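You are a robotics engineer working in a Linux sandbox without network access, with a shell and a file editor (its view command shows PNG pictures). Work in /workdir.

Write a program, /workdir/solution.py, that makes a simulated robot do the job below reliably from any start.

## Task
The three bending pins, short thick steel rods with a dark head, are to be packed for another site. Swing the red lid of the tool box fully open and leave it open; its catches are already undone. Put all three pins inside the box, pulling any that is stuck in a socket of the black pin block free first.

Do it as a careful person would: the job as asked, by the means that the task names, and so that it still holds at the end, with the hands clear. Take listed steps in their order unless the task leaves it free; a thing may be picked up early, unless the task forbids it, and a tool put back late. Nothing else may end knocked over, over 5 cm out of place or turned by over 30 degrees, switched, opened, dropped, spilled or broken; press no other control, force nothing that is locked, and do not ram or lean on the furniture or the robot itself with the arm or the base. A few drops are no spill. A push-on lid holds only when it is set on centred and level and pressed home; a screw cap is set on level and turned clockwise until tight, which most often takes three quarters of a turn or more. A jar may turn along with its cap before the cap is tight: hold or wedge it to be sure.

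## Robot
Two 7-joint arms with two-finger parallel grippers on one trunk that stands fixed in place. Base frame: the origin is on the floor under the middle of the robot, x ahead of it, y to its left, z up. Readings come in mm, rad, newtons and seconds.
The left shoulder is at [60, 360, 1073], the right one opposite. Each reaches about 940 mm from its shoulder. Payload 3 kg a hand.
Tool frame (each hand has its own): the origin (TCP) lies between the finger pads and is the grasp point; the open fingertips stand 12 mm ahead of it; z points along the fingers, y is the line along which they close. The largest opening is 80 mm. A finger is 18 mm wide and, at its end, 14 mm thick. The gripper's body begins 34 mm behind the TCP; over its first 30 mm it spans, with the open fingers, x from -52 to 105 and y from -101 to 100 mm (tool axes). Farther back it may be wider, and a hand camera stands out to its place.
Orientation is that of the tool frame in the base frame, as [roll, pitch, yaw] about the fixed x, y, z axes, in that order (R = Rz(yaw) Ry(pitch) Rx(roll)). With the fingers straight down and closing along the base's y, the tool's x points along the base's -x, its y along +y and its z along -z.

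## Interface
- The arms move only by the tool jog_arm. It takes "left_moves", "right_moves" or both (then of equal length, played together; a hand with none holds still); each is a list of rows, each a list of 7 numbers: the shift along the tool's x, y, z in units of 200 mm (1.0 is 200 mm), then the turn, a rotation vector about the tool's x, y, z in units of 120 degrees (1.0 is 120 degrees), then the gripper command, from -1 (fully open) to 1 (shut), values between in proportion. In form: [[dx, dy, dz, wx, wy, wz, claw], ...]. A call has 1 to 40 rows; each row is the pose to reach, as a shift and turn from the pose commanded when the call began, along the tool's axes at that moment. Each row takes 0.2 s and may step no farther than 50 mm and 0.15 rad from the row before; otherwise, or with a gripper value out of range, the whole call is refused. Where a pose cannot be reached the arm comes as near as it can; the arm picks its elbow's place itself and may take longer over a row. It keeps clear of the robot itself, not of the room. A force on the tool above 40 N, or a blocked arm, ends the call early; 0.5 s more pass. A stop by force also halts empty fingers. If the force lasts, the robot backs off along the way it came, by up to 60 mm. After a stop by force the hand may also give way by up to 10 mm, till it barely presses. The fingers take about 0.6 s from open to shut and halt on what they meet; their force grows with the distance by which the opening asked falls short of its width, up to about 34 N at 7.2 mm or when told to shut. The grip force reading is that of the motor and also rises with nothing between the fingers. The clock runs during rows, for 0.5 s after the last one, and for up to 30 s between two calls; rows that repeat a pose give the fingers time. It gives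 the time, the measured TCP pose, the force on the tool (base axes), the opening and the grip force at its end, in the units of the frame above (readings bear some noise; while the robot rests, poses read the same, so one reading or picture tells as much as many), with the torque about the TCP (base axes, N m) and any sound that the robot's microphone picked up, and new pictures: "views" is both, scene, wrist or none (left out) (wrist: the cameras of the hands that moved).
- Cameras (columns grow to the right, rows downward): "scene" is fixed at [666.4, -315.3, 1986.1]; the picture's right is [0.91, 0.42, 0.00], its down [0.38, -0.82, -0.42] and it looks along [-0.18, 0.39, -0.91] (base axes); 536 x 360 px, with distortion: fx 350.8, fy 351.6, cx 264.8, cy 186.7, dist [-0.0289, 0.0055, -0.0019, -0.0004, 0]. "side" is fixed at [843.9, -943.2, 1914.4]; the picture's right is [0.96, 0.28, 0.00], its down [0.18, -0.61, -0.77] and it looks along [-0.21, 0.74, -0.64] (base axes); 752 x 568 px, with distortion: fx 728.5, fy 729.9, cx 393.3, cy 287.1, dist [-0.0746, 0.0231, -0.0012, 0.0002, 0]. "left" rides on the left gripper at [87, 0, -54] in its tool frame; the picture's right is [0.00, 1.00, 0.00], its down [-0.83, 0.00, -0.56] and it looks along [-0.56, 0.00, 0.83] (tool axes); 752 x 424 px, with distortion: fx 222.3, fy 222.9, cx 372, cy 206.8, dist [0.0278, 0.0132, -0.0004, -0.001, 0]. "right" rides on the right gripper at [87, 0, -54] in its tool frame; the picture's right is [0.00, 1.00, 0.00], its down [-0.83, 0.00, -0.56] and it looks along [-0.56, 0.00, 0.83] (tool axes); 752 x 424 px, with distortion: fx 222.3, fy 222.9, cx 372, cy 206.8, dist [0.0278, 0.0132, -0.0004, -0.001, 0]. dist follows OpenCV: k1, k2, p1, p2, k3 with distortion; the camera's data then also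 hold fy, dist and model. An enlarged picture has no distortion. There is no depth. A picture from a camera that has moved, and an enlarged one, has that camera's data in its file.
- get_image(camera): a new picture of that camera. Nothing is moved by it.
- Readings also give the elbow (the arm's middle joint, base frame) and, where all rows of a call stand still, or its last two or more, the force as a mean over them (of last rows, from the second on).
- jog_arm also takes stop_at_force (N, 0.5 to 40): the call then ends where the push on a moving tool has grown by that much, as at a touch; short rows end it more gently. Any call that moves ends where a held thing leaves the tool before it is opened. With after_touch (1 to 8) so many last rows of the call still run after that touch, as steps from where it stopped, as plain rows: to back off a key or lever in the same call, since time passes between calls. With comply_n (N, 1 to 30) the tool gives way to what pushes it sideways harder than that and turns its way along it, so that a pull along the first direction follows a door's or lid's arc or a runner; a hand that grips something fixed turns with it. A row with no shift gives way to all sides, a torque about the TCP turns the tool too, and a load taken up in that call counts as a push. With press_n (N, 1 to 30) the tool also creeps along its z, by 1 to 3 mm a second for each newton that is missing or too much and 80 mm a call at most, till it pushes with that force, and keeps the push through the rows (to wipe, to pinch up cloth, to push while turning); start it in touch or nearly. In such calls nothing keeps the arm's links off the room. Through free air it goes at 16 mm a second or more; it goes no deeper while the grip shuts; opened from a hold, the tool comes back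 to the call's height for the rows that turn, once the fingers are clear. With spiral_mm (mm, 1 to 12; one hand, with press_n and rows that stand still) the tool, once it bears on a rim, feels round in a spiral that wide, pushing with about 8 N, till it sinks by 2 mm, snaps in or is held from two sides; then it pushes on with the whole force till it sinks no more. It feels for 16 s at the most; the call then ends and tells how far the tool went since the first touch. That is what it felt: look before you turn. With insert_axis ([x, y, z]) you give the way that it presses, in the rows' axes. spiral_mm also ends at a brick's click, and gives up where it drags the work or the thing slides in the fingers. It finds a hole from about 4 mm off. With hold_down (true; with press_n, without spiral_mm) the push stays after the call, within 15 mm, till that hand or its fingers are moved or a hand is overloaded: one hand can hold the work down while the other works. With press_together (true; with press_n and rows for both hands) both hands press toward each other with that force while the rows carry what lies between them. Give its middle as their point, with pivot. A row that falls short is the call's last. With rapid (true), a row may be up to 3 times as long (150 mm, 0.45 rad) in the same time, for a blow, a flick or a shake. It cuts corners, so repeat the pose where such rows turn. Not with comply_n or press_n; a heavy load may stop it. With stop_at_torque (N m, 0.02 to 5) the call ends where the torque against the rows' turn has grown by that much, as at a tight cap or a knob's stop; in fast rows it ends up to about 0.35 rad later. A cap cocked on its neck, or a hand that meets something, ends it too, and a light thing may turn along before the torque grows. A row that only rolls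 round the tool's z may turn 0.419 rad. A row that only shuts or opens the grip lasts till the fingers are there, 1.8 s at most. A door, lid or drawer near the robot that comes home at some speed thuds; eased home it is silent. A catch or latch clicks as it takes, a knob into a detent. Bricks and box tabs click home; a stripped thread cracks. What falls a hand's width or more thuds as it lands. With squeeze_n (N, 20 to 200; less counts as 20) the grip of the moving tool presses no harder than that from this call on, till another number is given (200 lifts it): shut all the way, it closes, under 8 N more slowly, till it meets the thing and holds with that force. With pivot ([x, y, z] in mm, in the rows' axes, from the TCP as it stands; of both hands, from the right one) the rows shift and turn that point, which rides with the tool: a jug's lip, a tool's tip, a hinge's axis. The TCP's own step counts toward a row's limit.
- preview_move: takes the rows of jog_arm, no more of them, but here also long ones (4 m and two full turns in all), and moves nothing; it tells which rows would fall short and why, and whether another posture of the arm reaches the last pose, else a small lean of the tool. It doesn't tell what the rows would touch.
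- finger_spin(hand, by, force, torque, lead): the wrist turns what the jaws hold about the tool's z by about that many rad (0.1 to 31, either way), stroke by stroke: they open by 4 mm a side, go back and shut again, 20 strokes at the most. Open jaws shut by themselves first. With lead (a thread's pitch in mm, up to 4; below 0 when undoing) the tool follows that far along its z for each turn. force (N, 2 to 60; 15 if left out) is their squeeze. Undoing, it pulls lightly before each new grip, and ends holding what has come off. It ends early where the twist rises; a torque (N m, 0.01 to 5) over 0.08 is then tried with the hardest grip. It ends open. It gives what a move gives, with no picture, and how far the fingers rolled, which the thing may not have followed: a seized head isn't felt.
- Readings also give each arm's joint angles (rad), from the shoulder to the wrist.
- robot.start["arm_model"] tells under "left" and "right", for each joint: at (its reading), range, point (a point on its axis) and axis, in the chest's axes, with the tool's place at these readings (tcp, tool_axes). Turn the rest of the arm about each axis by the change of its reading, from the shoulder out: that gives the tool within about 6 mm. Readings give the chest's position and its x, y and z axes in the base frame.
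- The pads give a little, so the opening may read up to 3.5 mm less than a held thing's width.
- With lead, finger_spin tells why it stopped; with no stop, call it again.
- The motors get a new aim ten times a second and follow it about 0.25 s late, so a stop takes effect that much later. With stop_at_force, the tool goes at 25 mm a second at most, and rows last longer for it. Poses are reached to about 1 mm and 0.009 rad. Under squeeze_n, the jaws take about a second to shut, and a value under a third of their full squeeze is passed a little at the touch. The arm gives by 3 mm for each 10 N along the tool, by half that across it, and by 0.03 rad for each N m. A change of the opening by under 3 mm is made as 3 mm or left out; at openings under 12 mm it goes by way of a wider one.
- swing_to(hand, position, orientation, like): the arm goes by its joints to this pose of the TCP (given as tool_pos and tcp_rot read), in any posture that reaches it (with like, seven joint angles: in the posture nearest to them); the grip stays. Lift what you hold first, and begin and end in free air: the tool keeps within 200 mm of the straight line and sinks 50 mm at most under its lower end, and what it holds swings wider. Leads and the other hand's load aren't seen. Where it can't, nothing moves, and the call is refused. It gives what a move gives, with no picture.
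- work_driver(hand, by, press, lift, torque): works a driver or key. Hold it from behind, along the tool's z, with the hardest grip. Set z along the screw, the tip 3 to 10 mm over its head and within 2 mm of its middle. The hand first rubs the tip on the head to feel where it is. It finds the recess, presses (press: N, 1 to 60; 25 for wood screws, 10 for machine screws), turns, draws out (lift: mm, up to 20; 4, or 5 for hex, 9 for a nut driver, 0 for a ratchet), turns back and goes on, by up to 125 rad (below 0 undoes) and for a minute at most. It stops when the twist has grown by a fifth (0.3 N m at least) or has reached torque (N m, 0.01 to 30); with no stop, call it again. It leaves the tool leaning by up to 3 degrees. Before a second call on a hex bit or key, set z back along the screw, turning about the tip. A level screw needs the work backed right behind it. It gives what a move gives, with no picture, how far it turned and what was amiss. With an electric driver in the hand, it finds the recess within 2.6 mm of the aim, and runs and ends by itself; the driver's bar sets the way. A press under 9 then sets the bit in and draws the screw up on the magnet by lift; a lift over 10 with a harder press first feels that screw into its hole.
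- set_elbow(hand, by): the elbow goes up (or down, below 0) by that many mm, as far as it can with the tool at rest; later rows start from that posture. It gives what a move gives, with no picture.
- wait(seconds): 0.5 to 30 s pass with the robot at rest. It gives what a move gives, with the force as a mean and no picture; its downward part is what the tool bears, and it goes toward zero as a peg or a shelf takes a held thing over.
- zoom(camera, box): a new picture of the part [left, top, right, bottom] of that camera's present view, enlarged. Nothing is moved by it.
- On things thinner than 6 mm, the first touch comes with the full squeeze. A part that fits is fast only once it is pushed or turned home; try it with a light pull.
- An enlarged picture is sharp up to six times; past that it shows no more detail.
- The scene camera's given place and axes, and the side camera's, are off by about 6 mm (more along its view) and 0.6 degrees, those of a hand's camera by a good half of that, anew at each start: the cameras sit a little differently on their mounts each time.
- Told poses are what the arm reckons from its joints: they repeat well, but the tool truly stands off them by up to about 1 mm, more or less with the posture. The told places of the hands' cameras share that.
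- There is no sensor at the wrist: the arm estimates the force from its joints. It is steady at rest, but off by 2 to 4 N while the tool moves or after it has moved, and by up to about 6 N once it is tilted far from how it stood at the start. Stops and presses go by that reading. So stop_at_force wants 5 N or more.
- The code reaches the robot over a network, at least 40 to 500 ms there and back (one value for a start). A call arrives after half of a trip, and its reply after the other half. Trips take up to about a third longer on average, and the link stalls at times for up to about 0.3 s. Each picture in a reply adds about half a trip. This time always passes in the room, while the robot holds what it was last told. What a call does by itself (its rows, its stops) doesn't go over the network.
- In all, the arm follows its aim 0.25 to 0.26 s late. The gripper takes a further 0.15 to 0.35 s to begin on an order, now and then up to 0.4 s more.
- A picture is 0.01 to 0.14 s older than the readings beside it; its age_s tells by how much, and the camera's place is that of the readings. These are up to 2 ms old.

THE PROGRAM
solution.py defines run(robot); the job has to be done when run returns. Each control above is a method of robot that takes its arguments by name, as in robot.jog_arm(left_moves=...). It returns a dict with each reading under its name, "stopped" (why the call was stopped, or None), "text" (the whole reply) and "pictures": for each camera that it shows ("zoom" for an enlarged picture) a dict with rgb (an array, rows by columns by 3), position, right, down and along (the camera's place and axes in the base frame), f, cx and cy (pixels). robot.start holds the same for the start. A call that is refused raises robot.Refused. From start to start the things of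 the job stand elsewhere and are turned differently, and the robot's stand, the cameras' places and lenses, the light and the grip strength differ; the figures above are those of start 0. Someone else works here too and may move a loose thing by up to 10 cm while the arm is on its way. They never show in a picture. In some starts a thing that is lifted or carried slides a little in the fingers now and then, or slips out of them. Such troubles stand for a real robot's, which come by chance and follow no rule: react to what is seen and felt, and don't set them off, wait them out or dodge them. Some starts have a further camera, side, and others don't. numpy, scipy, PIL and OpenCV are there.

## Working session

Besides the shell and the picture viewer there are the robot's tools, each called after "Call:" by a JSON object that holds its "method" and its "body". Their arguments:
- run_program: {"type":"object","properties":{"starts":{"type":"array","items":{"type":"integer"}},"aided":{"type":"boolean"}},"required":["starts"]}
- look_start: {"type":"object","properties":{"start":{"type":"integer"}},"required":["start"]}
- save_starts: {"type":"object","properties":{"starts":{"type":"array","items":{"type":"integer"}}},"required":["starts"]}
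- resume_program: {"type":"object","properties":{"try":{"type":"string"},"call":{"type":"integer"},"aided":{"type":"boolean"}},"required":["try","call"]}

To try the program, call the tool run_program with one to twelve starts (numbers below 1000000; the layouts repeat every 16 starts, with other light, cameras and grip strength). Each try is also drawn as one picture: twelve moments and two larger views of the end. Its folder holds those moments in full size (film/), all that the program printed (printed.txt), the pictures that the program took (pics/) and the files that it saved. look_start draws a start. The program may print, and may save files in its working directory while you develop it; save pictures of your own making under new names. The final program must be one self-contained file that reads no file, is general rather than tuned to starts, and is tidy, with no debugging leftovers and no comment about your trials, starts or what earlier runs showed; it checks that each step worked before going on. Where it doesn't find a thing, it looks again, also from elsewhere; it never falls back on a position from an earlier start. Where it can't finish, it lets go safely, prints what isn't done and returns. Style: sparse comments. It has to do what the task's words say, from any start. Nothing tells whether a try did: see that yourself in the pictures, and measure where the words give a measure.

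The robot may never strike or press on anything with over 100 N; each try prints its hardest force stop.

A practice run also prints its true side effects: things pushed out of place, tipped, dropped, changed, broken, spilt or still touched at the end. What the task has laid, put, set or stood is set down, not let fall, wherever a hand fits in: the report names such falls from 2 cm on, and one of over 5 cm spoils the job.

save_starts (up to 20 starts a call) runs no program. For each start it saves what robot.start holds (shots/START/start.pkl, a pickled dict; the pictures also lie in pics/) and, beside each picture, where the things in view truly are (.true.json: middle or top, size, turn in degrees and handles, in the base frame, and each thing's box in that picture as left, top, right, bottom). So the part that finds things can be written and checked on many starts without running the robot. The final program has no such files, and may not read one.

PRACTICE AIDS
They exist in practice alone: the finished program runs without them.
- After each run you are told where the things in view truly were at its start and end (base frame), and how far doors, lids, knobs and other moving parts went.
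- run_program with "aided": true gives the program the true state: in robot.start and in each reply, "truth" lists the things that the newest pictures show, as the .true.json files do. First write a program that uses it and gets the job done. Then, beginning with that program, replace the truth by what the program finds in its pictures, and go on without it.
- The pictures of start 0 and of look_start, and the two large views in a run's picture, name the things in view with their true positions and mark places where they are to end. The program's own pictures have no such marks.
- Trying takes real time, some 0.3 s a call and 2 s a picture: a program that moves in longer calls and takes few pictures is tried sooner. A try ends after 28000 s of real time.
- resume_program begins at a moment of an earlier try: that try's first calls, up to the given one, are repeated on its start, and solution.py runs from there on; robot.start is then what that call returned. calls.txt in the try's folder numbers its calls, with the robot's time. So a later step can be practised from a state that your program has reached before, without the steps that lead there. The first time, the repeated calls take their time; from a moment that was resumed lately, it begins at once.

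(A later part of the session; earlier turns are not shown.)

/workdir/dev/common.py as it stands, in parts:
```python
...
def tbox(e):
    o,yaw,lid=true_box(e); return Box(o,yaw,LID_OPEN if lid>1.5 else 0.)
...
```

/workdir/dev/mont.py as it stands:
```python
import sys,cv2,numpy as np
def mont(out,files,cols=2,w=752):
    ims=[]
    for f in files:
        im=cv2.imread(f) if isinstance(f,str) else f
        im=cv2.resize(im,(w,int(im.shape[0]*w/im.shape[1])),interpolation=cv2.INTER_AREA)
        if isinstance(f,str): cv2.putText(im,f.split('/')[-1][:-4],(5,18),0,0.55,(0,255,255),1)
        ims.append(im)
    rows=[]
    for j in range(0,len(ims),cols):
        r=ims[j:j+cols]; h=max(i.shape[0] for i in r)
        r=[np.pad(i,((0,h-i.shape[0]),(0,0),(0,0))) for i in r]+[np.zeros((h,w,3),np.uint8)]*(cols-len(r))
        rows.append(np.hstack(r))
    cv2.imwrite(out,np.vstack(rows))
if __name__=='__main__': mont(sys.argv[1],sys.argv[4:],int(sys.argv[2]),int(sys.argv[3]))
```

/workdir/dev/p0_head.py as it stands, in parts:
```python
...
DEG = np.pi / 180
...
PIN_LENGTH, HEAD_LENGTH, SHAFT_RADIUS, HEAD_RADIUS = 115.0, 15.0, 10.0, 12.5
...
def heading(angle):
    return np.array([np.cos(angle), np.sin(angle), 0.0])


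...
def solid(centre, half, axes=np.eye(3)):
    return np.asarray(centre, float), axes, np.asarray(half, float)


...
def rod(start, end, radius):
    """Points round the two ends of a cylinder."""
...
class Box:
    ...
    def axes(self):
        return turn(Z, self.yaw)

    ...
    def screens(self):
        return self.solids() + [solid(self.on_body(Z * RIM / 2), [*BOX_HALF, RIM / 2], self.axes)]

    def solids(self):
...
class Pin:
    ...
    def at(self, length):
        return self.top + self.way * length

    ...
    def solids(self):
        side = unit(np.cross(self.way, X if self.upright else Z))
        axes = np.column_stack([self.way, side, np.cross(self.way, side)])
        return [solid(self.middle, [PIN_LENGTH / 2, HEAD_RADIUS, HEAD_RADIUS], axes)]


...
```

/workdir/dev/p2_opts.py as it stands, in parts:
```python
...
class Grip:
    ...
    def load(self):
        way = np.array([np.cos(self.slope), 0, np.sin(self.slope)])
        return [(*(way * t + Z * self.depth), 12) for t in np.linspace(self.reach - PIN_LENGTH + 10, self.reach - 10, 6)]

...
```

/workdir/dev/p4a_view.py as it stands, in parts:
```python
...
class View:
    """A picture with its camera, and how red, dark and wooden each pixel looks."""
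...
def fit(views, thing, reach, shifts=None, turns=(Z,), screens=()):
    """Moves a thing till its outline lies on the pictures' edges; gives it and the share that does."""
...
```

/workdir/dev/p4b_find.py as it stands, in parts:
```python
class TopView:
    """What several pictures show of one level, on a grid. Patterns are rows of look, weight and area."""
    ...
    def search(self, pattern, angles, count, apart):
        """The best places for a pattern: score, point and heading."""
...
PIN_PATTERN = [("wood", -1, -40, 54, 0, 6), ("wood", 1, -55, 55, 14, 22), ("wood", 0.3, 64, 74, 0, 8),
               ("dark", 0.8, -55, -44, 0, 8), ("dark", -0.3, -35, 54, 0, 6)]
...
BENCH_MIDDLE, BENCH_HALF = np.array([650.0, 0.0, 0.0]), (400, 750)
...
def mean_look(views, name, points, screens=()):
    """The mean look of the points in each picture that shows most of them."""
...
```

```bash
cd /workdir/dev; sed -n 128,160p p1_kin.py; sed -n 1,22p p2_opts.py; cat logproxy.py; cat t_cand.py; cat common.py data.py; cat mockrun.py mock.py; cat events.py
```

```text
def best_plans(chain, options, rooms, hand, rng, now, with_fingers=True, tries=12, keep=8):
    """Ranks options (cost, poses, note), each followed from several first postures."""
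    steps = len(options[0][1])
    rooms = rooms if isinstance(rooms, list) else [rooms] * steps
    places = np.array([[p for p, _ in poses] for _, poses, _ in options])
    frames = np.array([[R for _, R in poses] for _, poses, _ in options])
    which = np.repeat(np.arange(len(options)), tries)
    postures = chain.seeds(places[which, 0], frames[which, 0], rng)
    postures[::tries] = now
    path = np.zeros((len(which), 0, 7))
    gap = np.full(len(which), WANTED_GAP)
    slack = np.full(len(which), 0.3)
    for k in range(steps):
        postures, reached = chain.solve(postures, places[which, k], frames[which, k], 5 if k else 18)
        slack = np.minimum(slack, chain.joint_room(postures))
        good = reached & (slack > 0.08)
        if good.any():
            gap[good] = np.minimum(gap[good], rooms[k].clearance(chain, postures[good], hand, with_fingers))
        good &= gap > 1
        path = np.concatenate([path, postures[:, None]], 1)[good]
        which, postures, gap, slack = which[good], postures[good], gap[good], slack[good]
        if not good.any():
            return []
    cost = np.array([option[0] for option in options])[which]
    elbow = chain.spheres(path[:, 0], hand[0])[0][:, 4, 2] - chain.point[0, 2]
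    score = (25 * np.sqrt(gap / WANTED_GAP) + 30 * slack - cost - np.abs(path[:, 0] - now).sum(1) * 0.6
             - np.abs(path[:, :, 2]).max(1) * 2 - np.maximum(0, 170 - elbow) * 0.1)
    return [Plan(score[i], gap[i], options[which[i]][1], path[i], options[which[i]][2])
            for i in np.argsort(-score)[:keep]]


def best_score(plans):
    return plans[0].score if plans else -np.inf
TAB_GRIP = TAB + [3.0, 0, 0]
PAD_CORNER = np.array([4.0, 0.0, 7.0])
NECK, HEAD = 28.0, 9.0
APPROACH_OPENING, RELEASE_OPENING = 42.0, 30.0
PIN_SPACING = 46.0
PITCHES, YAWS = (0, 15, -12, 30), range(0, 360, 30)


@dataclass
class Grip:
    """A pin in the pads, depth beyond the TCP: its end on the camera's side lies reach away and dips by slope."""
    slope: float
    reach: float
    depth: float = 0.0
    head_first: bool = False

    def load(self):
        way = np.array([np.cos(self.slope), 0, np.sin(self.slope)])
        return [(*(way * t + Z * self.depth), 12) for t in np.linspace(self.reach - PIN_LENGTH + 10, self.reach - 10, 6)]

    def laid(self, spot, yaw):
        way = heading(yaw)


import pickle as _pk, time as _time, traceback as _tb, sys as _sys
class _Log:
    def __init__(s,robot):
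        s._r=robot; s.start=robot.start; s.Refused=robot.Refused; s.log=[('start','',{},s._strip(robot.start),0)]; s.t0=_time.process_time()
    def _strip(s,rep):
        d={k:v for k,v in rep.items() if k!='pictures'}
        d['pictures']={n:{k:v for k,v in p.items() if k!='rgb'} for n,p in (rep.get('pictures') or {}).items()}
        return d
    def __getattr__(s,name):
        f=getattr(s._r,name)
        def g(**kw):
            st=[x.name for x in _tb.extract_stack()[:-1]]; st=st[max([0]+[i for i,n in enumerate(st) if n=='run']):]
            t=_time.process_time()-s.t0
            try: rep=f(**kw)
            except s.Refused as e:
                s.log.append((name,'/'.join(st[1:]),kw,{'refused':str(e)},t)); s.t0=_time.process_time(); raise
            s.log.append((name,'/'.join(st[1:]),kw,s._strip(rep),t)); s.t0=_time.process_time()
            return rep
        return g
NOTES=[]
_run=run
def run(robot):
    r=_Log(robot)
    try: _run(r)
    except Exception: print(_tb.format_exc()[-1500:])
    finally:
        _pk.dump({'log':r.log,'notes':NOTES},open('log.pkl','wb'))
exec(open('/workdir/dev/common.py').read())
R=[r for r in runs() if r>='009'][int(sys.argv[1])::2]
out=[]
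for r in R:
    E=views_of(load_run(r),lambda e:'look_over' in e['tag'] or 'aim_at_pin' in e['tag'])
    sv=[e for e in E if 'look_over' in e['tag']][:7]; cl=[e for e in E if 'aim_at' in e['tag']][:6]
    for e in sv+cl:
        v=e['view']
        out.append({k:e[k] for k in('run','i','cam','tag','truth','known','opening','file')}|{'pic':{k:x for k,x in e['pic'].items() if k!='rgb'},'mount':(v.place,v.axes),'wood':e['camera'].wood})
pickle.dump(out,open(f'pinviews{sys.argv[1]}.pkl','wb')); print(len(out))
import sys,time; sys.path.insert(0,'/workdir/dev')
from data import *
from mont import mont
import os
exec(''.join(open(f'/workdir/dev/{f}.py').read() for f in ['p0_head','p4a_view','p4b_find'] if os.path.exists(f'/workdir/dev/{f}.py')))
def views_of(D,pred=lambda e:True):
    cams={}; out=[]
    for e in D:
        if e['cam'] in('left','right'):
            c=cams.setdefault(e['cam'],None) or HandCamera(e['pic']); cams[e['cam']]=c
            if pred(e) or len(c.mounts)<3:
                e['view']=c.view(e['pic'],e['pose'],e['opening']); e['camera']=c
                if pred(e): out.append(e)
    return out
def tbox(e):
    o,yaw,lid=true_box(e); return Box(o,yaw,LID_OPEN if lid>1.5 else 0.)
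def tpins(e):
    return [(np.array(o['centre'],float),o['tilt'],o['yaw']) for o in e.get('pins',e['truth']) if o['name']=='bending pin']
def draw(e,things,scale=2,crop=None):
    im=cv2.resize(e['pic']['rgb'][:,:,::-1],None,fx=scale,fy=scale,interpolation=cv2.INTER_CUBIC); v=e['view']
    for t in things:
        for nm,(a,b) in t.edges(v):
            uv,seen=v.project(a)
            for u in ((uv+.5)*scale-.5)[seen]: cv2.circle(im,tuple(np.round(u).astype(int)),1,(0,255,0),-1)
    if crop is not None:
        u=((v.project(crop[0][None])[0][0]+.5)*scale).astype(int); w,h=crop[1:]
        im=np.pad(im,((h,h),(w,w),(0,0))); u=np.clip(u,0,[752*scale-1,424*scale-1]); im=im[u[1]+h//2:u[1]+h//2+h,u[0]+w//2:u[0]+w//2+w].copy()
    cv2.putText(im,f"{e['run'][-6:]} {e['i']}{e['cam'][0]}",(5,18),0,.55,(0,255,255),1)
    return im

import textwrap; exec(textwrap.dedent(open('/workdir/dev/onlevel.txt').read())); View.on_level=on_level
Box.holds=lambda s,p: bool(s.covers(p)) and p[2]<s.origin[2]+RIM
def wrap(a): return (a/DEG+180)%360-180
import pickle,glob,json,os,cv2,numpy as np
from scipy.spatial.transform import Rotation
np.set_printoptions(precision=2,suppress=True,linewidth=170)
def _pose(r,h): return np.array(r[h+'_tool_pos'],float),Rotation.from_euler('xyz',r[h+'_tcp_rot']).as_matrix()
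def load_run(d,rgb=True):
    d=d if d.startswith('/') else '/workdir/runs/'+d
    L=pickle.load(open(d+'/log.pkl','rb'))['log']; files=sorted(f for f in glob.glob(d+'/pics/*.png')); out=[]; last=L[0][3]
    files=[f for f in files if not os.path.basename(f).startswith('000_')]
    known={}
    for i,(name,st,kw,rep,cpu) in enumerate(L):
        if 'left_tool_pos' in rep: last=rep
        for o in rep.get('truth',[]):
            if o['name'].startswith('tool box'): known[o['name']]=o
        for cam,p in rep.get('pictures',{}).items():
            f=f'{d}/pics/000_{cam}.png' if i==0 else files.pop(0)
            assert f.endswith(cam+'.png'),(f,cam)
            p=dict(p); h=kw.get('camera',cam)
            if rgb: p['rgb']=cv2.imread(f)[:,:,::-1].copy()
            e=dict(i=i,file=f,cam=cam,hand=h,tag=st,pic=p,truth=rep.get('truth',[]),known=dict(known),run=os.path.basename(d))
            if h in('left','right'): e.update(opening=last[h+'_opening'],pose=_pose(last,h))
            out.append(e)
    return out
def load_shot(n):
    s=pickle.load(open(f'/workdir/shots/{n}/start.pkl','rb')); out=[]
    T={c:json.load(open(f'/workdir/shots/{n}/pics/000_{c}.true.json'))['things'] for c in s['pictures']}
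    known={o['name']:o for t in T.values() for o in t if o['name'].startswith('tool box')}
    allp=list({tuple(o['centre']):o for t in T.values() for o in t if o['name']=='bending pin'}.values())
    for cam,p in s['pictures'].items():
        e=dict(i=0,file=f'/workdir/shots/{n}/pics/000_{cam}.png',cam=cam,hand=cam,tag='',pic=p,truth=T[cam],known=known,pins=allp,run=f'shot{n}')
        if cam in('left','right'): e.update(opening=s[cam+'_opening'],pose=_pose(s,cam))
        out.append(e)
    return out
def runs(): return sorted(os.path.basename(os.path.dirname(f)) for f in glob.glob('/workdir/runs/*/log.pkl'))
def shots(): return sorted(int(x) for x in os.listdir('/workdir/shots'))
def true_box(e):
    lid=e['known']['tool box lid']; b=e['known'].get('tool box')
    ax=np.array(lid['axis'],float); ax/=np.linalg.norm(ax); n=np.cross([0,0,1.],ax)
    yaw=np.arctan2(n[1],n[0])
    o=np.array(lid['pivot'])+n*105.5; o[2]=900
    return o,yaw,np.radians(lid['now'])
exec(''.join(open(f'/workdir/dev/{f}.py').read()+'\n' for f in ['p0_head','p1_kin','p2_opts','p4a_view','p4b_find','p3_arm','p5_job','mock']))
def traced(name,fmt):
    f=getattr(Job,name)
    def g(self,*a,**k):
        r=f(self,*a,**k); out.append(fmt(self,a,r)); return r
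    setattr(Job,name,g)
last={}
ot=Job.travel
def tr(self,arm,plans):
    p=ot(self,arm,plans); last['p']=p; last['a']=arm.side[0]; return p
Job.travel=tr
traced('open_lid',lambda s,a,r:f"lid{last['a']}{np.round(np.array(last['p'].note)/[DEG,DEG,1]).astype(int)}g{last['p'].gap:.0f}")
traced('pick',lambda s,a,r:f"|{last['a']}({last['p'].note.slope/DEG:.0f},{last['p'].note.reach:.0f})g{last['p'].gap:.0f}")
traced('make_room_for_lid',lambda s,a,r:f"shift{last['a']}g{last['p'].gap:.0f}")
def fl(s,a,_):
    r=last['p'].note; return (f"box({s.box.local(r.middle)[1]:.0f})" if s.box.covers(r.middle) else f"relay({r.middle[0]:.0f},{r.middle[1]:.0f})")+f"g{last['p'].gap:.0f}"
traced('lay',fl)
def print2(*a): out.append(' '.join(map(str,a))[:60]) if not str(a[0]).startswith('Done') else None
import builtins; print=print2
def go(i,box=None,edit=None):
    global M,out
    out=[]; M=Mock(i,box); t0=time.time()
    if edit: edit(M)
    run(M)
    builtins.print(i,sum(bool(M.box.covers(p.middle)) for p in M.pins),f'{M.t:.0f}s cpu{time.time()-t0:.0f}',*out,'#',M.near(),flush=True)
if __name__=='__main__':
    for i in map(int,sys.argv[1:] or range(16)): go(i)
import pickle,json,time,sys
np.set_printoptions(precision=2,suppress=True,linewidth=160)
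def tag():
    f=sys._getframe(); n=[]
    while f: n+=[f.f_code.co_name]*(f.f_code.co_name!='g'); f=f.f_back
    return (n[n.index('next_step')-1] if 'next_step' in n else 'end')+('~' if 'travel' in n else '')
class Mock:
    class Refused(Exception): pass
    def __init__(s,i,box=None):
        s.start=st=pickle.load(open(f'/workdir/shots/{i}/start.pkl','rb'))
        T=sum([json.load(open(f'/workdir/shots/{i}/pics/000_{c}.true.json'))['things'] for c in('scene','right','left')],[])
        b=[o for o in T if o['name']=='tool box'][0]; yaw=(b['yaw']-90)*DEG; s.box=box or Box(np.array([*b['centre'][:2],900.])-3*heading(yaw),yaw)
        cs=sorted({tuple(o['centre']) for o in T if o['name']=='bending pin'},key=lambda c:c[1])
        s.pins=[Pin(np.array(c)+Z*57.5,-Z) if c[2]>940 else Pin(np.array(c)-Y*57.5,Y) for c in cs]
        s.block=Block(np.array([*np.mean([p.top for p in s.pins if p.upright],0)[:2],900]),np.pi/2); k=s.block.origin
        s.clutter={n:solid(k+c,h) for n,c,h in(('jug',[154,215,0],[60,60,150]),('oil',[174,376,0],[32,58,250]),('spray',[160,561,0],[42,45,255]),('vbase',[-310,648,0],[112,93,40]),('vice',[-320,640,0],[100,45,112]),('jaws',[-343,640,0],[35,76,124]),('dish',[-178,-280,0],[68,75,42]),('stand',[0,-260,0],[15,15,158]))}
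        s.ch={h:Chain(st,h) for h in('left','right')}; s.q={h:s.ch[h].rest.copy() for h in s.ch}; s.op={h:80. for h in s.ch}; s.held={h:None for h in s.ch}
        s.t=0; s.n=0; st.update(s.reply()); s.trace=[]; s.slip=None
    def pose(s,h): p,R=s.ch[h].forward(s.q[h]); return p[0],R[0]
    def reply(s):
        r={'stopped':None,'text':'','clock':s.t}; s.n+=1
        for h in s.ch:
            p,R=s.pose(h); r.update({h+'_tool_pos':p,h+'_tcp_rot':Rotation.from_matrix(R).as_euler('xyz'),h+'_joint angles':s.q[h],h+'_opening':s.op[h],h+'_ft_force':[0,0,0]})
        return r
    def get_image(s,camera): return {'pictures':{camera:None}}
    def swing_to(s,hand,position,orientation,like):
        for q in np.linspace(s.q[hand],like,7): s.trace.append((hand,q,s.held[hand] not in(None,'lid','wall'),s.op[hand],tag()))
        s.q[hand]=np.array(like); s.t+=2.2; return s.reply()
    def jog_arm(s,**kw):
        h='left' if 'left_moves' in kw else 'right'; rows=np.array(kw[h+'_moves']); p0,R0=s.pose(h); assert 0<len(rows)<=40
        for r in rows:
            s.q[h]=s.ch[h].solve(s.q[h][None],p0+R0@r[:3]*200,R0@turn(r[3:6],120*DEG),4)[0][0]; s.t+=.3; s.trace.append((h,s.q[h],False,s.op[h],tag()))
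        p,R=s.pose(h); want=(1-rows[-1,6])*40
        if want<5 and s.held[h] is None:
            s.op[h]=0
            if np.linalg.norm(p-s.box.on_lid(TAB))<15: s.held[h]='lid'; s.op[h]=70
            if abs(s.box.local(p)[0]-101)<5 and abs(s.box.local(p)[2]-112)<5: s.held[h]='wall'; s.op[h]=3; s.p0=p
            for q in s.pins:
                if distance_to(p[None],q.solids())[0]<2: s.held[h]=(q,(q.top-p)@R,q.way@R); s.op[h]=19; s.pins=[x for x in s.pins if x is not q]; break
        elif want>=5:
            if s.held[h]=='lid':
                s.box=replace(s.box,lid=LID_OPEN if p[2]>1200 else 0)
                if distance_to(s.box.on_lid(np.array([[-104,y,176] for y in range(-190,191,10)])),[s.clutter['jaws']]).min()<0: s.box=Box(s.box.origin+[-12,8,0],s.box.yaw,91*DEG)
            elif s.held[h]=='wall': s.box=s.box.moved(p-s.p0,np.zeros(3))
            elif s.held[h]:
                q,t,w=s.held[h]; d=np.linalg.norm(t); way=unit((R@w)*[1,1,0]); s.pins.append(Pin(p-way*d-Z*3,way))
            s.held[h]=None; s.op[h]=want
        return s.reply()
    def near(s):
        out={}
        for h in s.ch:
            Q=np.array([t[1] for t in s.trace if t[0]==h]); c,r=s.ch[h].spheres(Q,s.ch[h].hand_spheres(50)[0]); r=r.copy(); r[:len(s.ch[h].arm_spheres[0])]-=12
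            tags=[t[4] for t in s.trace if t[0]==h]
            for n,o in s.clutter.items(): d=(distance_to(c,[o])-r).min(1); out[n]=min(out.get(n,(999,'')),(d.min(),tags[d.argmin()]))
        P=np.array([s.ch[h].forward(q)[0][0] for h,q,held,op,_ in s.trace if held]).reshape(-1,3); P=P[~s.box.covers(P)]
        return ' '.join(f'{n}{v:.0f}@{t}' for n,(v,t) in out.items() if v<30)+(f' edge{(P[:,0]-s.block.origin[0]+345).min():.0f}({((P[:,0]-s.block.origin[0]+345)<30).mean():.2f}) top{P[:,2].max()-900:.0f}' if len(P) else '')
class HandCamera:
    def __init__(s,p): pass
    def view(s,*a): return 'view'
def fit(views,thing,*a,**k): return M.box,1.
def spot_box(*a): return M.box
refind_box=spot_box
def spot_block(*a): return M.block
def standing_pins(*a): return [p for p in M.pins if p.upright]
def lying_pins(*a): return [p for p in M.pins if not p.upright and not M.box.covers(p.middle)]
def packed_pins(*a): return [p for p in M.pins if M.box.covers(p.middle)]
def refind_pin(view,pin,*a): return min([p for p in M.pins if np.linalg.norm(p.middle-pin.middle)<150],key=lambda p:np.linalg.norm(p.middle-pin.middle),default=None)
class Worktop(Worktop):
    def __init__(s,*a):
        k=M.block.origin; s.edge=k[0]-348; g=k+np.array([[x,y,0] for x in range(-258,100,30) for y in range(-290,600,30)])
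        s.spots=g[distance_to(g+Z*5,list(M.clutter.values()))>75]
        x,y=np.meshgrid(np.arange(250,1051,3.),np.arange(-750,751,3.),indexing='ij'); P=np.stack([x,y,0*x+905],-1); s.corner=P[0,0]-Z*5
        s.to_clutter=np.maximum(distance_to(P,list(M.clutter.values())),0)
import pickle,sys,numpy as np,glob
np.set_printoptions(precision=0,suppress=True,linewidth=200)
for d in sys.argv[1:]:
  for d in sorted(glob.glob('/workdir/runs/'+d)):
    L=pickle.load(open(d+'/log.pkl','rb'))['log']; print(d.split('/')[-1],'cpu',int(sum(x[4] for x in L)),'max',int(max(x[4] for x in L)))
    prev=L[0][3]; pins=None; line=''
    for i,(name,st,kw,rep,cpu) in enumerate(L):
        h=kw.get('hand') or kw.get('camera') or ('left' if 'left_moves' in kw else 'right')
        tag='/'.join(x for x in st.split('/') if x not in('do','jog','swing','g','view','attempt','next_step'))
        if 'refused' in rep: print('  ',i,tag,'REFUSED',rep['refused'][:150]); continue
        if h+'_opening' in rep:
            lost=14<prev[h+'_opening']<29 and rep[h+'_opening']<10
            if lost or rep.get('stopped'): print('  ',i,h[0],tag,'LOST' if lost else '',np.array(prev[h+'_tool_pos']),'->',np.array(rep[h+'_tool_pos']),np.array(rep[h+'_ft_force']),str(rep.get('stopped'))[:70])
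            if name=='swing_to':
                dq=np.abs(np.array(kw['like'])-rep[h+'_joint angles']).max()
                if dq>0.4: print('  ',i,h[0],tag,'dq',round(dq,2))
            snd=[x for x in rep.get('text','').split('\n') if 'heard' in x.lower() or 'sound' in x.lower() or 'thud' in x]
            if snd: print('  ',i,h[0],tag,snd)
            prev=rep
        if name=='get_image' and 'truth' in rep and ('aim_at' not in st):
            P=sorted(tuple(int(v) for v in o['centre']) for o in rep['truth'] if o['name']=='bending pin')
            if len(P)==3 and P!=pins: print('  ',i,h[0],tag.split('/')[0],P); pins=P
```

```bash
cd /workdir/dev; cat > t_cand2.py <<'EOF'
exec(open('/workdir/dev/common.py').read())
from itertools import groupby
E=pickle.load(open(f'pinviews{sys.argv[1]}.pkl','rb'))
def mk(e):
    p=dict(e['pic']); p['rgb']=cv2.imread(e['file'])[:,:,::-1].copy(); v=View(p,e['wood']); v.place,v.axes=e['mount']; v.opening=e['opening']; return v
def feats(views,screens,centre,half,true,kind,e):
    top=TopView(views,centre,half,screens); out=[]
    for score,place,yaw in top.search(PIN_PATTERN,np.arange(0,360,7.5)*DEG,7,(70,16)):
        if score<0.55: continue
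        pin,share=fit(views,Pin(place-heading(yaw)*PIN_LENGTH/2,heading(yaw)),8,screens=screens)
        side=np.cross(Z,pin.way)
        def ml(name,pts): 
            l=mean_look(views,name,pts,screens); return np.median(l) if l else np.nan
        line=lambda a,b,o: pin.at(np.linspace(a,b,12)[:,None])+side*o
        f=dict(run=e['run'],i=e['i'],file=e['file'],kind=kind,score=score,share=share,mid=pin.middle,yaw=pin.yaw,
          red=min(mean_look(views,'red',rod(pin.at(60),pin.at(PIN_LENGTH-5),4),screens),default=0),
          head=ml('dark',rod(pin.at(3),pin.at(12),6)),shaftd=ml('dark',np.vstack([line(25,108,o) for o in(-4,0,4)])),shaftw=ml('wood',np.vstack([line(25,108,o) for o in(-4,0,4)])),
          wl=ml('wood',np.vstack([line(5,110,o) for o in(17,21)])),wr=ml('wood',np.vstack([line(5,110,-o) for o in(17,21)])))
        d=[np.linalg.norm(c-pin.middle) for c in true]; f['d']=min(d,default=999); out.append(f)
    return out
out=[]
for r,g in groupby(E,key=lambda e:e['run']):
    g=list(g); sv=[e for e in g if 'look_over' in e['tag']]; cl=[e for e in g if 'aim_at' in e['tag']]
    def scr(es):
        T=[o for e in es for o in e['truth']]; box=tbox(es[-1]); s=box.screens()
        for o in T:
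            if o['name']=='bending pin' and o['centre'][2]>940 and o['centre'][2]<990: s+=Pin(np.array(o['centre'])+Z*57.5,-Z).solids()
            if o['name']=='pin block': s+=[solid([*o['centre'][:2],900],[25,74,45])]
        return s,[np.array(o['centre'],float) for o in T if o['name']=='bending pin' and o['centre'][2]<925]
    groups=[]
    for e in sv:
        if groups and e['i']-groups[-1][-1]['i']<14: groups[-1].append(e)
        else: groups.append([e])
    for G in groups:
        vs=[mk(e) for e in G]
        for n in range(2,len(G)+1):
            s,true=scr(G[:n]); out+=feats(vs[:n],s,BENCH_MIDDLE+Z*911,BENCH_HALF,true,f's{n}',G[n-1])
    for e in cl:
        s,true=scr([e]); v=mk(e); c=v.place+v.axes[:,2]*100; 
        t=[x for x in true if np.linalg.norm(x[:2]-c[:2])<120]
        if t: out+=feats([v],s,t[0],(170,170),true,'c',e)
pickle.dump(out,open(f'cands{sys.argv[1]}.pkl','wb')); print(len(out))
EOF
python3 - <<'EOF'
import pickle
E=pickle.load(open('/workdir/dev/pinviews0.pkl','rb'))
print({o['name'] for e in E for o in e['truth']})
print([o for o in E[0]['truth'] if 'block' in o['name']])
EOF
export OMP_NUM_THREADS=1; (time python3 t_cand2.py 0) 2>&1 | tail -5 & (python3 t_cand2.py 1) 2>&1 | tail -5; wait
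```

```text
{'spanner', 'copper gas nozzle', 'parts scale tare button', 'right workbench drawer', 'parts scale', 'masking tape', 'steel parts dish', 'tool box lid', 'spattered gas nozzle', 'motor oil bottle', 'right tool box catch', 'tool box', 'left workbench drawer', 'sanding block', 'measuring jug', 'vice jaw', 'vice screw bar', 'bending pin', 'left tool box catch', 'lid', 'grease brush'}
[{'name': 'sanding block', 'centre': [678.0, -540.0, 915.0], 'size': [110.0, 62.0, 30.0], 'yaw': 0.0, 'tilt': 0, 'foot_top_z': [900.0, 930.0]}]
783

real	1m9.120s
user	1m7.325s
sys	0m0.654s
790
```

```bash
cd /workdir/dev; python3 - <<'EOF'
s=open('t_cand2.py').read()
s=s.replace("    def scr(es):","    st={tuple(o['centre']) for e in sv[:3] for o in e['truth'] if o['name']=='bending pin' and 940<o['centre'][2]<990}; blk=np.mean(list(st),0) if len(st)==2 else None\n    def scr(es):")
s=s.replace("            if o['name']=='pin block': s+=[solid([*o['centre'][:2],900],[25,74,45])]\n","        if blk is not None: s+=[solid([*blk[:2],900],[25,74,45])]\n")
s=s.replace("f['d']=min(d,default=999);","f['d']=min(d,default=999); f['blk']=blk;")
open('t_cand2.py','w').write(s)
EOF
export OMP_NUM_THREADS=1; python3 t_cand2.py 0 & python3 t_cand2.py 1; wait
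cat > t_cand3.py <<'EOF'
import pickle,numpy as np
np.set_printoptions(precision=0,suppress=True,linewidth=200)
C=sum([pickle.load(open(f'cands{k}.pkl','rb')) for k in(0,1)],[])
C=[c for c in C if c['blk'] is not None]
T=[c for c in C if c['d']<14]; F=[c for c in C if c['d']>45]
print(len(T),len(F),len(C))
def show(c): print(c['run'][:14],c['i'],c['kind'],' '.join(f"{k}{c[k]:.2f}" for k in('score','share','red','head','shaftd','shaftw','wl','wr')),c['mid'][:2]-c['blk'][:2],int(c['d']),int(np.degrees(c['yaw'])))
for k in('score','share','red','head','shaftd','shaftw','wl','wr'):
    print(k,'T',np.round(100*np.nanpercentile([c[k] for c in T],[0,2,10,50,90,98,100])),'F',np.round(100*np.nanpercentile([c[k] for c in F],[0,2,10,50,90,98,100])))
print('worst true'); [show(c) for c in sorted(T,key=lambda c:c['score']+c['share'])[:14]]
print('best false'); [show(c) for c in sorted([c for c in F if c['red']<.4 and c['mid'][0]<c['blk'][0]+110],key=lambda c:-c['score']-c['share'])[:30]]
EOF
python3 t_cand3.py
```

```text
783
781
225 1276 1564
score T [ 59.  68. 128. 149. 160. 164. 167.] F [ 55.  63.  67.  82. 106. 133. 145.]
share T [ 33.  52.  84.  88.  95.  95. 100.] F [ 9. 16. 24. 36. 53. 66. 91.]
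red T [ 0.  0.  0.  0.  0.  9. 32.] F [ 0.  0.  0.  0. 44. 92. 97.]
head T [ 31.  35.  48.  77. 100. 100. 100.] F [  0.   0.  21.  70. 100. 100. 100.]
shaftd T [ 0.  0.  1.  8. 28. 40. 57.] F [  0.   0.   0.   8.  52. 100. 100.]
shaftw T [ 0.  0.  0.  0.  1. 32. 79.] F [  0.   0.   0.   7.  87. 100. 100.]
wl T [ 35.  85.  99. 100. 100. 100. 100.] F [  0.   0.   0.  83. 100. 100. 100.]
wr T [ 50.  58.  86. 100. 100. 100. 100.] F [  0.   0.   0.  81. 100. 100. 100.]
worst true
018_start8 89 c score0.67 share0.33 red0.00 head0.75 shaftd0.29 shaftw0.53 wl0.65 wr0.95 [-164. -146.] 12 70
009_start208 57 c score0.69 share0.36 red0.00 head0.60 shaftd0.02 shaftw0.79 wl1.00 wr0.52 [-190. -137.] 11 103
009_start211 39 c score0.68 share0.40 red0.00 head0.50 shaftd0.06 shaftw0.64 wl1.00 wr0.62 [-187. -137.] 8 100
012_start228 76 c score0.67 share0.42 red0.00 head0.88 shaftd0.07 shaftw0.53 wl0.67 wr0.51 [-266. -146.] 9 118
010_start221 66 c score0.67 share0.48 red0.00 head1.00 shaftd0.05 shaftw0.75 wl1.00 wr0.59 [-119. -180.] 9 100
009_start211 77 s5 score0.96 share0.56 red0.00 head0.80 shaftd0.07 shaftw0.01 wl1.00 wr1.00 [-173. -136.] 0 89
010_start219 80 c score0.59 share1.00 red0.00 headnan shaftdnan shaftwnan wlnan wrnan [-107.  -31.] 0 115
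018_start1057 81 c score0.96 share0.81 red0.00 head0.86 shaftd0.22 shaftw0.00 wl0.35 wr1.00 [-332.  -33.] 0 104
009_start211 74 s4 score1.11 share0.70 red0.00 head0.84 shaftd0.07 shaftw0.01 wl1.00 wr1.00 [-173. -136.] 0 89
012_start236 77 c score1.08 share0.84 red0.00 head0.34 shaftd0.03 shaftw0.00 wl1.00 wr0.58 [-179. -144.] 6 89
018_start1057 58 s2 score1.13 share0.83 red0.00 head0.93 shaftd0.11 shaftw0.00 wl0.39 wr1.00 [-332.  -33.] 0 106
018_start1054 114 c score1.14 share0.84 red0.00 head0.39 shaftd0.02 shaftw0.00 wl1.00 wr0.60 [-179. -143.] 5 90
011_start232 63 c score1.18 share0.81 red0.00 head0.35 shaftd0.15 shaftw0.00 wl0.99 wr1.00 [-154.  -70.] 2 89
010_start222 85 c score1.15 share0.84 red0.00 head0.31 shaftd0.02 shaftw0.00 wl1.00 wr0.63 [-178. -142.] 4 90
best false
010_start219 63 c score1.12 share0.77 red0.00 head1.00 shaftd1.00 shaftw0.00 wlnan wr0.98 [-195.   88.] 147 1
010_start219 61 c score1.03 share0.78 red0.00 headnan shaftd1.00 shaftw0.00 wlnan wr1.00 [-196.   89.] 149 2
010_start219 82 c score0.97 share0.81 red0.00 headnan shaftd1.00 shaftw0.06 wlnan wr0.99 [-193.   90.] 125 1
010_start219 80 c score0.94 share0.83 red0.00 headnan shaftdnan shaftwnan wlnan wr1.00 [-195.   90.] 124 1
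018_start1054 89 s4 score1.15 share0.61 red0.00 headnan shaftd0.09 shaftw0.00 wl0.81 wrnan [-346.  287.] 180 -89
018_start1054 82 s2 score1.15 share0.61 red0.00 headnan shaftd0.09 shaftw0.00 wl0.81 wrnan [-346.  287.] 180 -89
018_start1054 86 s3 score1.15 share0.61 red0.00 headnan shaftd0.09 shaftw0.00 wl0.81 wrnan [-346.  287.] 180 -89
009_start213 96 s2 score0.99 share0.75 red0.00 headnan shaftd1.00 shaftw0.02 wlnan wr0.95 [-35. 347.] 194 14
018_start239 59 c score0.86 share0.85 red0.00 headnan shaftd1.00 shaftw0.00 wlnan wr1.00 [-25. -19.] 159 -90
011_start232 76 c score0.83 share0.88 red0.00 headnan shaftd1.00 shaftw0.00 wlnan wr1.00 [-25. -20.] 139 -90
018_start239 61 c score1.12 share0.58 red0.00 head1.00 shaftd1.00 shaftw0.00 wlnan wr1.00 [-29. -17.] 157 -90
011_start246 81 c score1.03 share0.63 red0.00 headnan shaftd1.00 shaftw0.00 wl1.00 wrnan [-26.  11.] 148 89
012_start253 37 c score0.77 share0.88 red0.00 headnan shaftdnan shaftwnan wlnan wr1.00 [-25. -22.] 191 -89
009_start208 11 s2 score0.92 share0.73 red0.00 headnan shaftd1.00 shaftw0.00 wlnan wr1.00 [-25. -17.] 193 -90
012_start233 72 c score0.74 share0.89 red0.00 headnan shaftdnan shaftwnan wlnan wr1.00 [-24. -22.] 192 -90
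009_start208 85 c score0.82 share0.80 red0.00 headnan shaftdnan shaftwnan wlnan wr1.00 [-24. -23.] 157 -90
012_start239 13 s3 score1.12 share0.49 red0.00 head0.86 shaftd0.57 shaftw0.04 wl0.37 wr0.98 [-69. 818.] 961 -95
011_start230 78 c score1.13 share0.48 red0.00 head1.00 shaftd1.00 shaftw0.00 wlnan wr1.00 [-28. -14.] 140 -89
009_start208 83 c score0.81 share0.80 red0.00 headnan shaftdnan shaftwnan wlnan wr1.00 [-227.   88.] 103 0
009_start208 59 c score1.10 share0.50 red0.00 head0.92 shaftd0.25 shaftw0.02 wl0.92 wr0.02 [-345. -219.] 186 -88
009_start211 41 c score0.95 share0.64 red0.00 headnan shaftd0.11 shaftw0.00 wl0.84 wr0.00 [-345. -203.] 179 -89
009_start210 36 c score0.71 share0.88 red0.00 headnan shaftdnan shaftwnan wlnan wr1.00 [-24. -22.] 192 -90
012_start262 80 c score0.97 share0.62 red0.00 headnan shaftd0.97 shaftw0.00 wl1.00 wrnan [-25.  12.] 147 89
011_start230 188 s2 score1.02 share0.57 red0.00 headnan shaftd0.15 shaftw0.18 wl1.00 wr0.17 [   9. -294.] 366 -179
018_start1054 82 s2 score1.09 share0.48 red0.00 head0.99 shaftd0.10 shaftw0.13 wl0.02 wr0.97 [-175. -359.] 221 49
011_start232 74 c score0.65 share0.91 red0.00 headnan shaftdnan shaftwnan wlnan wr1.00 [-23. -18.] 142 -90
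012_start259 51 c score0.66 share0.89 red0.00 headnan shaftdnan shaftwnan wlnan wr1.00 [-23. -18.] 143 -89
012_start259 53 c score0.68 share0.87 red0.00 headnan shaftdnan shaftwnan wlnan wr1.00 [-23. -11.] 148 -90
012_start248 63 c score1.01 share0.54 red0.00 head0.42 shaftd0.10 shaftw0.07 wlnan wr0.93 [-160. -239.] 103 -70
010_start219 61 c score0.73 share0.81 red0.00 headnan shaftd1.00 shaftw0.01 wl0.99 wrnan [-262.   87.] 195 -178
```

```bash
cd /workdir/dev; cat >> t_cand3.py <<'EOF'
print('----')
ok=lambda c: c['head']>0.2 and c['shaftd']<0.75 and c['shaftw']<0.3 and c['red']<.4 and c['mid'][0]<c['blk'][0]+110
print('true failing'); [show(c) for c in T if not ok(c)]
print('false passing'); [show(c) for c in sorted([c for c in F if ok(c)],key=lambda c:-c['score']-c['share'])[:25]]
print('mid'); [show(c) for c in C if 14<=c['d']<=45 and ok(c)]
EOF
python3 t_cand3.py | sed -n '/----/,$p'
```

```text
----
true failing
009_start208 57 c score0.69 share0.36 red0.00 head0.60 shaftd0.02 shaftw0.79 wl1.00 wr0.52 [-190. -137.] 11 103
011_start224 60 c score1.19 share0.88 red0.00 headnan shaftd0.08 shaftw0.00 wl1.00 wr1.00 [ -95. -160.] 3 85
012_start228 76 c score0.67 share0.42 red0.00 head0.88 shaftd0.07 shaftw0.53 wl0.67 wr0.51 [-266. -146.] 9 118
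009_start211 39 c score0.68 share0.40 red0.00 head0.50 shaftd0.06 shaftw0.64 wl1.00 wr0.62 [-187. -137.] 8 100
010_start219 80 c score0.59 share1.00 red0.00 headnan shaftdnan shaftwnan wlnan wrnan [-107.  -31.] 0 115
010_start221 61 c score1.46 share0.93 red0.05 headnan shaftd0.28 shaftw0.00 wl0.98 wr1.00 [-108. -178.] 2 88
010_start221 66 c score0.67 share0.48 red0.00 head1.00 shaftd0.05 shaftw0.75 wl1.00 wr0.59 [-119. -180.] 9 100
018_start8 89 c score0.67 share0.33 red0.00 head0.75 shaftd0.29 shaftw0.53 wl0.65 wr0.95 [-164. -146.] 12 70
false passing
012_start239 13 s3 score1.12 share0.49 red0.00 head0.86 shaftd0.57 shaftw0.04 wl0.37 wr0.98 [-69. 818.] 961 -95
009_start208 59 c score1.10 share0.50 red0.00 head0.92 shaftd0.25 shaftw0.02 wl0.92 wr0.02 [-345. -219.] 186 -88
018_start1054 82 s2 score1.09 share0.48 red0.00 head0.99 shaftd0.10 shaftw0.13 wl0.02 wr0.97 [-175. -359.] 221 49
012_start248 63 c score1.01 share0.54 red0.00 head0.42 shaftd0.10 shaftw0.07 wlnan wr0.93 [-160. -239.] 103 -70
009_start208 80 s2 score1.04 share0.50 red0.00 head1.00 shaftd0.15 shaftw0.14 wl0.05 wr0.96 [-176. -361.] 280 47
011_start234 62 c score0.90 share0.63 red0.00 head0.44 shaftd0.15 shaftw0.13 wlnan wr0.89 [-160. -239.] 104 -67
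018_start1057 58 s2 score1.05 share0.48 red0.00 head0.98 shaftd0.03 shaftw0.12 wl0.01 wr0.95 [-169. -364.] 368 40
010_start216 63 c score0.87 share0.66 red0.00 head0.56 shaftd0.10 shaftw0.09 wlnan wr0.89 [-157. -242.] 107 -65
011_start224 60 c score1.08 share0.45 red0.00 head0.88 shaftd0.26 shaftw0.00 wl0.25 wr0.68 [  19. -261.] 155 113
010_start222 83 c score0.94 share0.58 red0.00 head1.00 shaftd0.11 shaftw0.01 wl0.86 wr0.00 [-349. -216.] 188 -83
011_start243 101 s2 score1.04 share0.48 red0.00 head0.99 shaftd0.07 shaftw0.17 wl0.01 wr0.95 [-175. -365.] 315 46
010_start219 58 s2 score1.05 share0.47 red0.00 head0.98 shaftd0.07 shaftw0.12 wl0.00 wr0.97 [-169. -357.] 333 43
010_start222 103 s2 score1.02 share0.50 red0.00 head0.98 shaftd0.05 shaftw0.18 wl0.02 wr0.94 [-172. -364.] 474 41
018_start1057 58 s2 score0.92 share0.59 red0.11 head0.97 shaftd0.05 shaftw0.04 wl0.96 wr0.10 [-208. -446.] 430 -94
011_start232 61 c score0.94 share0.58 red0.00 head1.00 shaftd0.13 shaftw0.00 wl0.82 wr0.01 [-348. -209.] 184 -82
010_start216 61 c score0.94 share0.58 red0.00 head1.00 shaftd0.15 shaftw0.00 wl0.91 wr0.01 [-346. -210.] 183 -86
010_start220 74 c score0.92 share0.58 red0.00 head1.00 shaftd0.18 shaftw0.01 wl0.89 wr0.02 [-347. -214.] 186 -83
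011_start243 101 s2 score0.96 share0.54 red0.17 head0.99 shaftd0.03 shaftw0.00 wl0.93 wr0.20 [-212. -446.] 398 -96
012_start247 86 c score1.06 share0.43 red0.00 head0.97 shaftd0.03 shaftw0.00 wl0.00 wr0.94 [-345.  -35.] 195 88
018_start1057 58 s2 score0.94 share0.55 red0.00 head0.99 shaftd0.44 shaftw0.15 wl0.99 wr0.00 [-260. -354.] 329 122
011_start237 70 c score1.04 share0.45 red0.00 head1.00 shaftd0.24 shaftw0.00 wlnan wr0.86 [-347.    4.] 147 87
009_start211 41 c score0.94 share0.55 red0.00 head0.46 shaftd0.14 shaftw0.16 wl0.22 wr0.91 [-161. -237.] 101 -70
012_start238 84 c score0.88 share0.60 red0.00 head0.64 shaftd0.13 shaftw0.09 wlnan wr0.85 [-159. -244.] 109 -66
018_start1085 57 c score1.07 share0.41 red0.00 head0.95 shaftd0.00 shaftw0.00 wl0.96 wr0.00 [-346. -189.] 175 -90
009_start213 76 c score0.86 share0.61 red0.00 head0.51 shaftd0.18 shaftw0.27 wlnan wr0.96 [-161. -236.] 100 -69
mid
018_start1057 81 c score0.86 share0.36 red0.00 head0.98 shaftd0.37 shaftw0.00 wl0.00 wr0.65 [-352.  -34.] 19 82
```

```bash
cd /workdir/runs; ls | tail -30; ls 018_start1057 018_start239; cat 018_start1057/printed.txt; tail -5 018_start1057/calls.txt; cd ../dev; python3 t_slips.py 2>&1 | tail -20
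```

```text
011_start229
011_start230
011_start231
011_start232
011_start234
011_start237
011_start243
011_start246
012_start228
012_start233
012_start235
012_start236
012_start238
012_start239
012_start247
012_start248
012_start253
012_start259
012_start262
012_start263
018_start1013
018_start105
018_start1054
018_start1056
018_start1057
018_start1058
018_start1085
018_start15
018_start239
018_start8
018_start1057:
calls.txt
film
film.png
log.pkl
pics
printed.txt
solution.py

018_start239:
calls.txt
film
film.png
log.pkl
pics
printed.txt
solution.py
Trouble: the pin slipped out of the fingers
Trouble: the pin is not where it was
Not done: only 2 of the 3 pins are in the box
153 341.9 s get_image
154 345.7 s swing_to
155 347.3 s swing_to
156 347.6 s get_image
157 350.7 s swing_to
009_start208 carry 2 r ['lay', 'travel'] t 4.5..6.4 [ 620. -222.  914.] [ 607. -216.  967.] [ 642. -156. 1001.] [(627, -161, 911)]
009_start211 carry 1 l ['pick', 'pull_free'] t 0.0..1.7 [ 570. -263.  918.] [ 570. -263.  918.] [ 570. -263.  951.] [(575, -266, 911)]
009_start211 carry 2 r ['lay', 'jog'] t 36.7..39.5 [748. -79. 995.] [ 625. -150. 1056.] [ 626. -150.  996.] None
009_start213 carry 3 r ['pick', 'pull_free'] t 0.0..2.3 [ 570. -322.  914.] [ 570. -322.  914.] [ 570. -322.  963.] [(604, -312, 911)]
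010_start219 carry 1 r ['lay', 'travel'] t 5.4..6.6 [ 570. -310.  914.] [ 588. -322.  963.] [ 574. -220. 1018.] [(642, -210, 911)]
010_start222 carry 3 l ['lay', 'travel'] t 6.0..7.4 [ 569. -268.  916.] [ 532. -200. 1142.] [ 556. -154. 1167.] [(560, -20, 911)]
010_start222 carry 4 l ['pick', 'pull_free'] t 0.0..3.0 [566. -26. 914.] [566. -26. 914.] [567. -26. 964.] [(558, -8, 911)]
011_start224 carry 2 r ['pick', 'pull_free'] t 0.0..2.5 [ 700. -247.  914.] [ 700. -247.  914.] [ 700. -247.  961.] [(703, -234, 911)]
011_start230 carry 5 l ['lay', 'travel'] t 2.6..5.8 [ 584. -142.  916.] [ 585. -142.  966.] [ 591. -161. 1101.] [(688, -275, 911)]
011_start230 carry 7 l ['lay', 'travel'] t 2.5..5.7 [ 579. -157.  914.] [ 579. -157.  964.] [ 533. -204. 1098.] [(538, -181, 911)]
011_start234 carry 2 l ['pick', 'pull_free'] t 0.0..1.7 [ 570. -269.  915.] [ 570. -269.  915.] [ 570. -269.  948.] [(572, -267, 911)]
011_start243 carry 3 l ['pick', 'pull_free'] t 0.0..1.6 [ 573. -183.  916.] [ 573. -183.  916.] [ 574. -183.  939.] [(580, -180, 910)]
018_start1054 carry 2 l ['lay', 'travel'] t 2.9..6.6 [ 748. -181.  996.] [ 748. -180. 1050.] [ 617. -226. 1268.] [(539, 177, 11), (570, -267, 911)]
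018_start1057 carry 1 r ['lay', 'travel'] t 5.7..7.2 [ 521. -260.  914.] [ 516. -239. 1020.] [ 490. -163. 1054.] [(366, -163, 911)]
018_start8 carry 2 l ['pick', 'pull_free'] t 0.0..1.8 [ 570. -279.  920.] [ 570. -279.  920.] [ 570. -280.  954.] [(579, -264, 911)]
52 189
```

```bash
cd /workdir/dev; export OMP_NUM_THREADS=1; (python3 mockrun.py 0 1 2 3 4 5 6 7 > m1.txt 2>&1) & (python3 mockrun.py 8 9 10 11 12 13 14 15 > m2.txt 2>&1); wait; cat m1.txt m2.txt; cat t_r3.py
```

```text
0 3 200s cpu11 lidr[40 60 -1]g14 |r(0,64)g14 box(-76)g12 |r(65,87)g14 box(-20)g10 |r(70,106)g5 box(28)g9 # dish12@pick edge167(0.00) top267
1 3 183s cpu14 lidr[30 30  1]g14 |r(0,64)g14 box(76)g12 |r(65,87)g14 box(28)g10 |r(45,87)g6 box(-38)g8 # dish12@pick stand19@lay~ edge121(0.00) top382
2 3 194s cpu14 lidr[30 45  1]g14 |r(0,64)g14 box(68)g12 |r(65,87)g14 box(20)g10 |r(65,87)g14 box(-28)g10 # dish12@pick edge59(0.00) top373
3 3 283s cpu23 lidl[30 30  1]g14 |l(-12,64)g14 box(76)g12 |r(65,87)g14 relay(550,-210)g14 |l(-12,55)g14 box(28)g12 |r(65,87)g14 relay(550,-210)g14 |l(-12,64)g14 box(-20)g12 #  edge86(0.00) top425
4 3 190s cpu16 lidl[22  0  1]g14 |r(65,87)g14 box(-84)g8 |r(65,87)g14 box(-36)g10 |r(0,64)g14 box(12)g12 # dish12@pick edge167(0.00) top239
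5 3 233s cpu30 lidl[30  0  1]g14 |l(65,87)g14 box(-76)g10 |r(65,87)g14 box(-12)g10 |r(0,64)g14 relay(610,-140)g14 |r(0,64)g14 relay(610,-140)g14 |r(0,64)g14 box(36)g12 # dish19@pick edge167(0.00) top233
6 3 280s cpu26 lidl[30 15  1]g14 |l(30,76)g14 box(82)g13 |r(65,87)g14 relay(550,-200)g14 |l(0,55)g14 box(-4)g12 |r(65,87)g14 relay(610,-200)g14 |l(-12,64)g14 box(-52)g11 #  edge115(0.00) top451
7 3 235s cpu16 lidl[30  0  1]g14 shiftlg14 lidl[30  0  1]g14 |l(65,87)g14 box(-76)g10 |r(65,87)g14 box(-10)g12 |r(0,64)g14 box(30)g14 # dish12@pick edge167(0.00) top230
8 3 239s cpu19 lidl[40  0 -1]g14 |r(65,87)g14 box(68)g10 |l(-12,55)g14 box(20)g12 |r(65,87)g14 relay(580,-180)g14 |l(15,64)g14 box(-44)g11 # vice10@open_lid edge105(0.00) top435
9 3 179s cpu17 lidl[30 15  1]g14 |r(65,87)g14 box(76)g10 |r(65,87)g14 box(28)g10 |r(0,64)g14 box(-20)g12 # dish12@pick edge167(0.00) top288
10 3 230s cpu20 lidl[40  0 -1]g14 |r(65,87)g14 box(66)g12 |l(-12,55)g14 box(-4)g12 |r(65,87)g14 relay(610,-210)g14 |l(15,64)g14 box(-52)g11 # vice-2@open_lid jaws18@open_lid edge102(0.00) top480
11 3 180s cpu17 lidr[30 30  1]g14 |r(0,64)g14 box(76)g12 |r(65,87)g14 box(28)g10 |r(55,87)g14 box(-20)g11 # dish12@pick edge137(0.00) top326
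12 3 174s cpu24 lidl[22 15  1]g14 |l(65,87)g14 box(76)g10 |l(55,87)g14 box(28)g11 |l(-12,55)g14 box(-28)g12 #  edge128(0.00) top288
13 3 259s cpu20 lidl[30 45  1]g14 |r(0,64)g14 box(76)g12 |r(65,87)g14 relay(540,-240)g14 |r(0,64)g14 box(28)g12 |r(55,87)g14 relay(540,-240)g14 |r(0,64)g14 box(-20)g11 # dish14@pick edge72(0.00) top439
14 3 196s cpu22 lidl[30 30  1]g14 |l(65,87)g14 box(76)g10 |l(55,87)g14 box(28)g11 |l(-12,55)g14 box(-20)g12 # vice29@open_lid edge120(0.00) top449
15 3 180s cpu16 lidr[30 30  1]g14 |r(65,87)g14 box(76)g10 |r(0,64)g14 box(20)g12 |r(55,87)g14 box(-28)g11 # dish12@pick edge91(0.00) top337
from replay import *
job,G=replay('010_start211',53,'choose_pin'); globals().update({k:v for k,v in G.items() if not k.startswith('__')})
print(job.box,job.loose,job.packed)
H=job.rate_handovers(); print(len(H))
arm=job.arms[0]
for pin in job.loose:
    P=job.pick_plans(arm,pin,alone=True); grip=P[0].note; print(grip)
    others=[p for p in job.loose if p is not pin]
    options = [bench_option(8 * ramp(job.worktop.margin(spot), 200, 80) - score, spot, yaw * DEG, grip)
                   for spot, yaw in product(job.free_spots(others), YAWS)
                   if (score := H.get((*spot[:2], yaw % 180))) is not None]
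    options = sorted(options, key=lambda option: option[0])
    print(len(options),[tuple(o[2].middle[:2].round()) for o in options[:200:20]])
    t=time.time()
    R=job.plans(arm, options, job.room(arm, without=[pin], alone=True), RELEASE_OPENING, tries=6)
    print(time.time()-t,[(round(p.score),round(p.gap),p.note.middle) for p in R[:3]])
```

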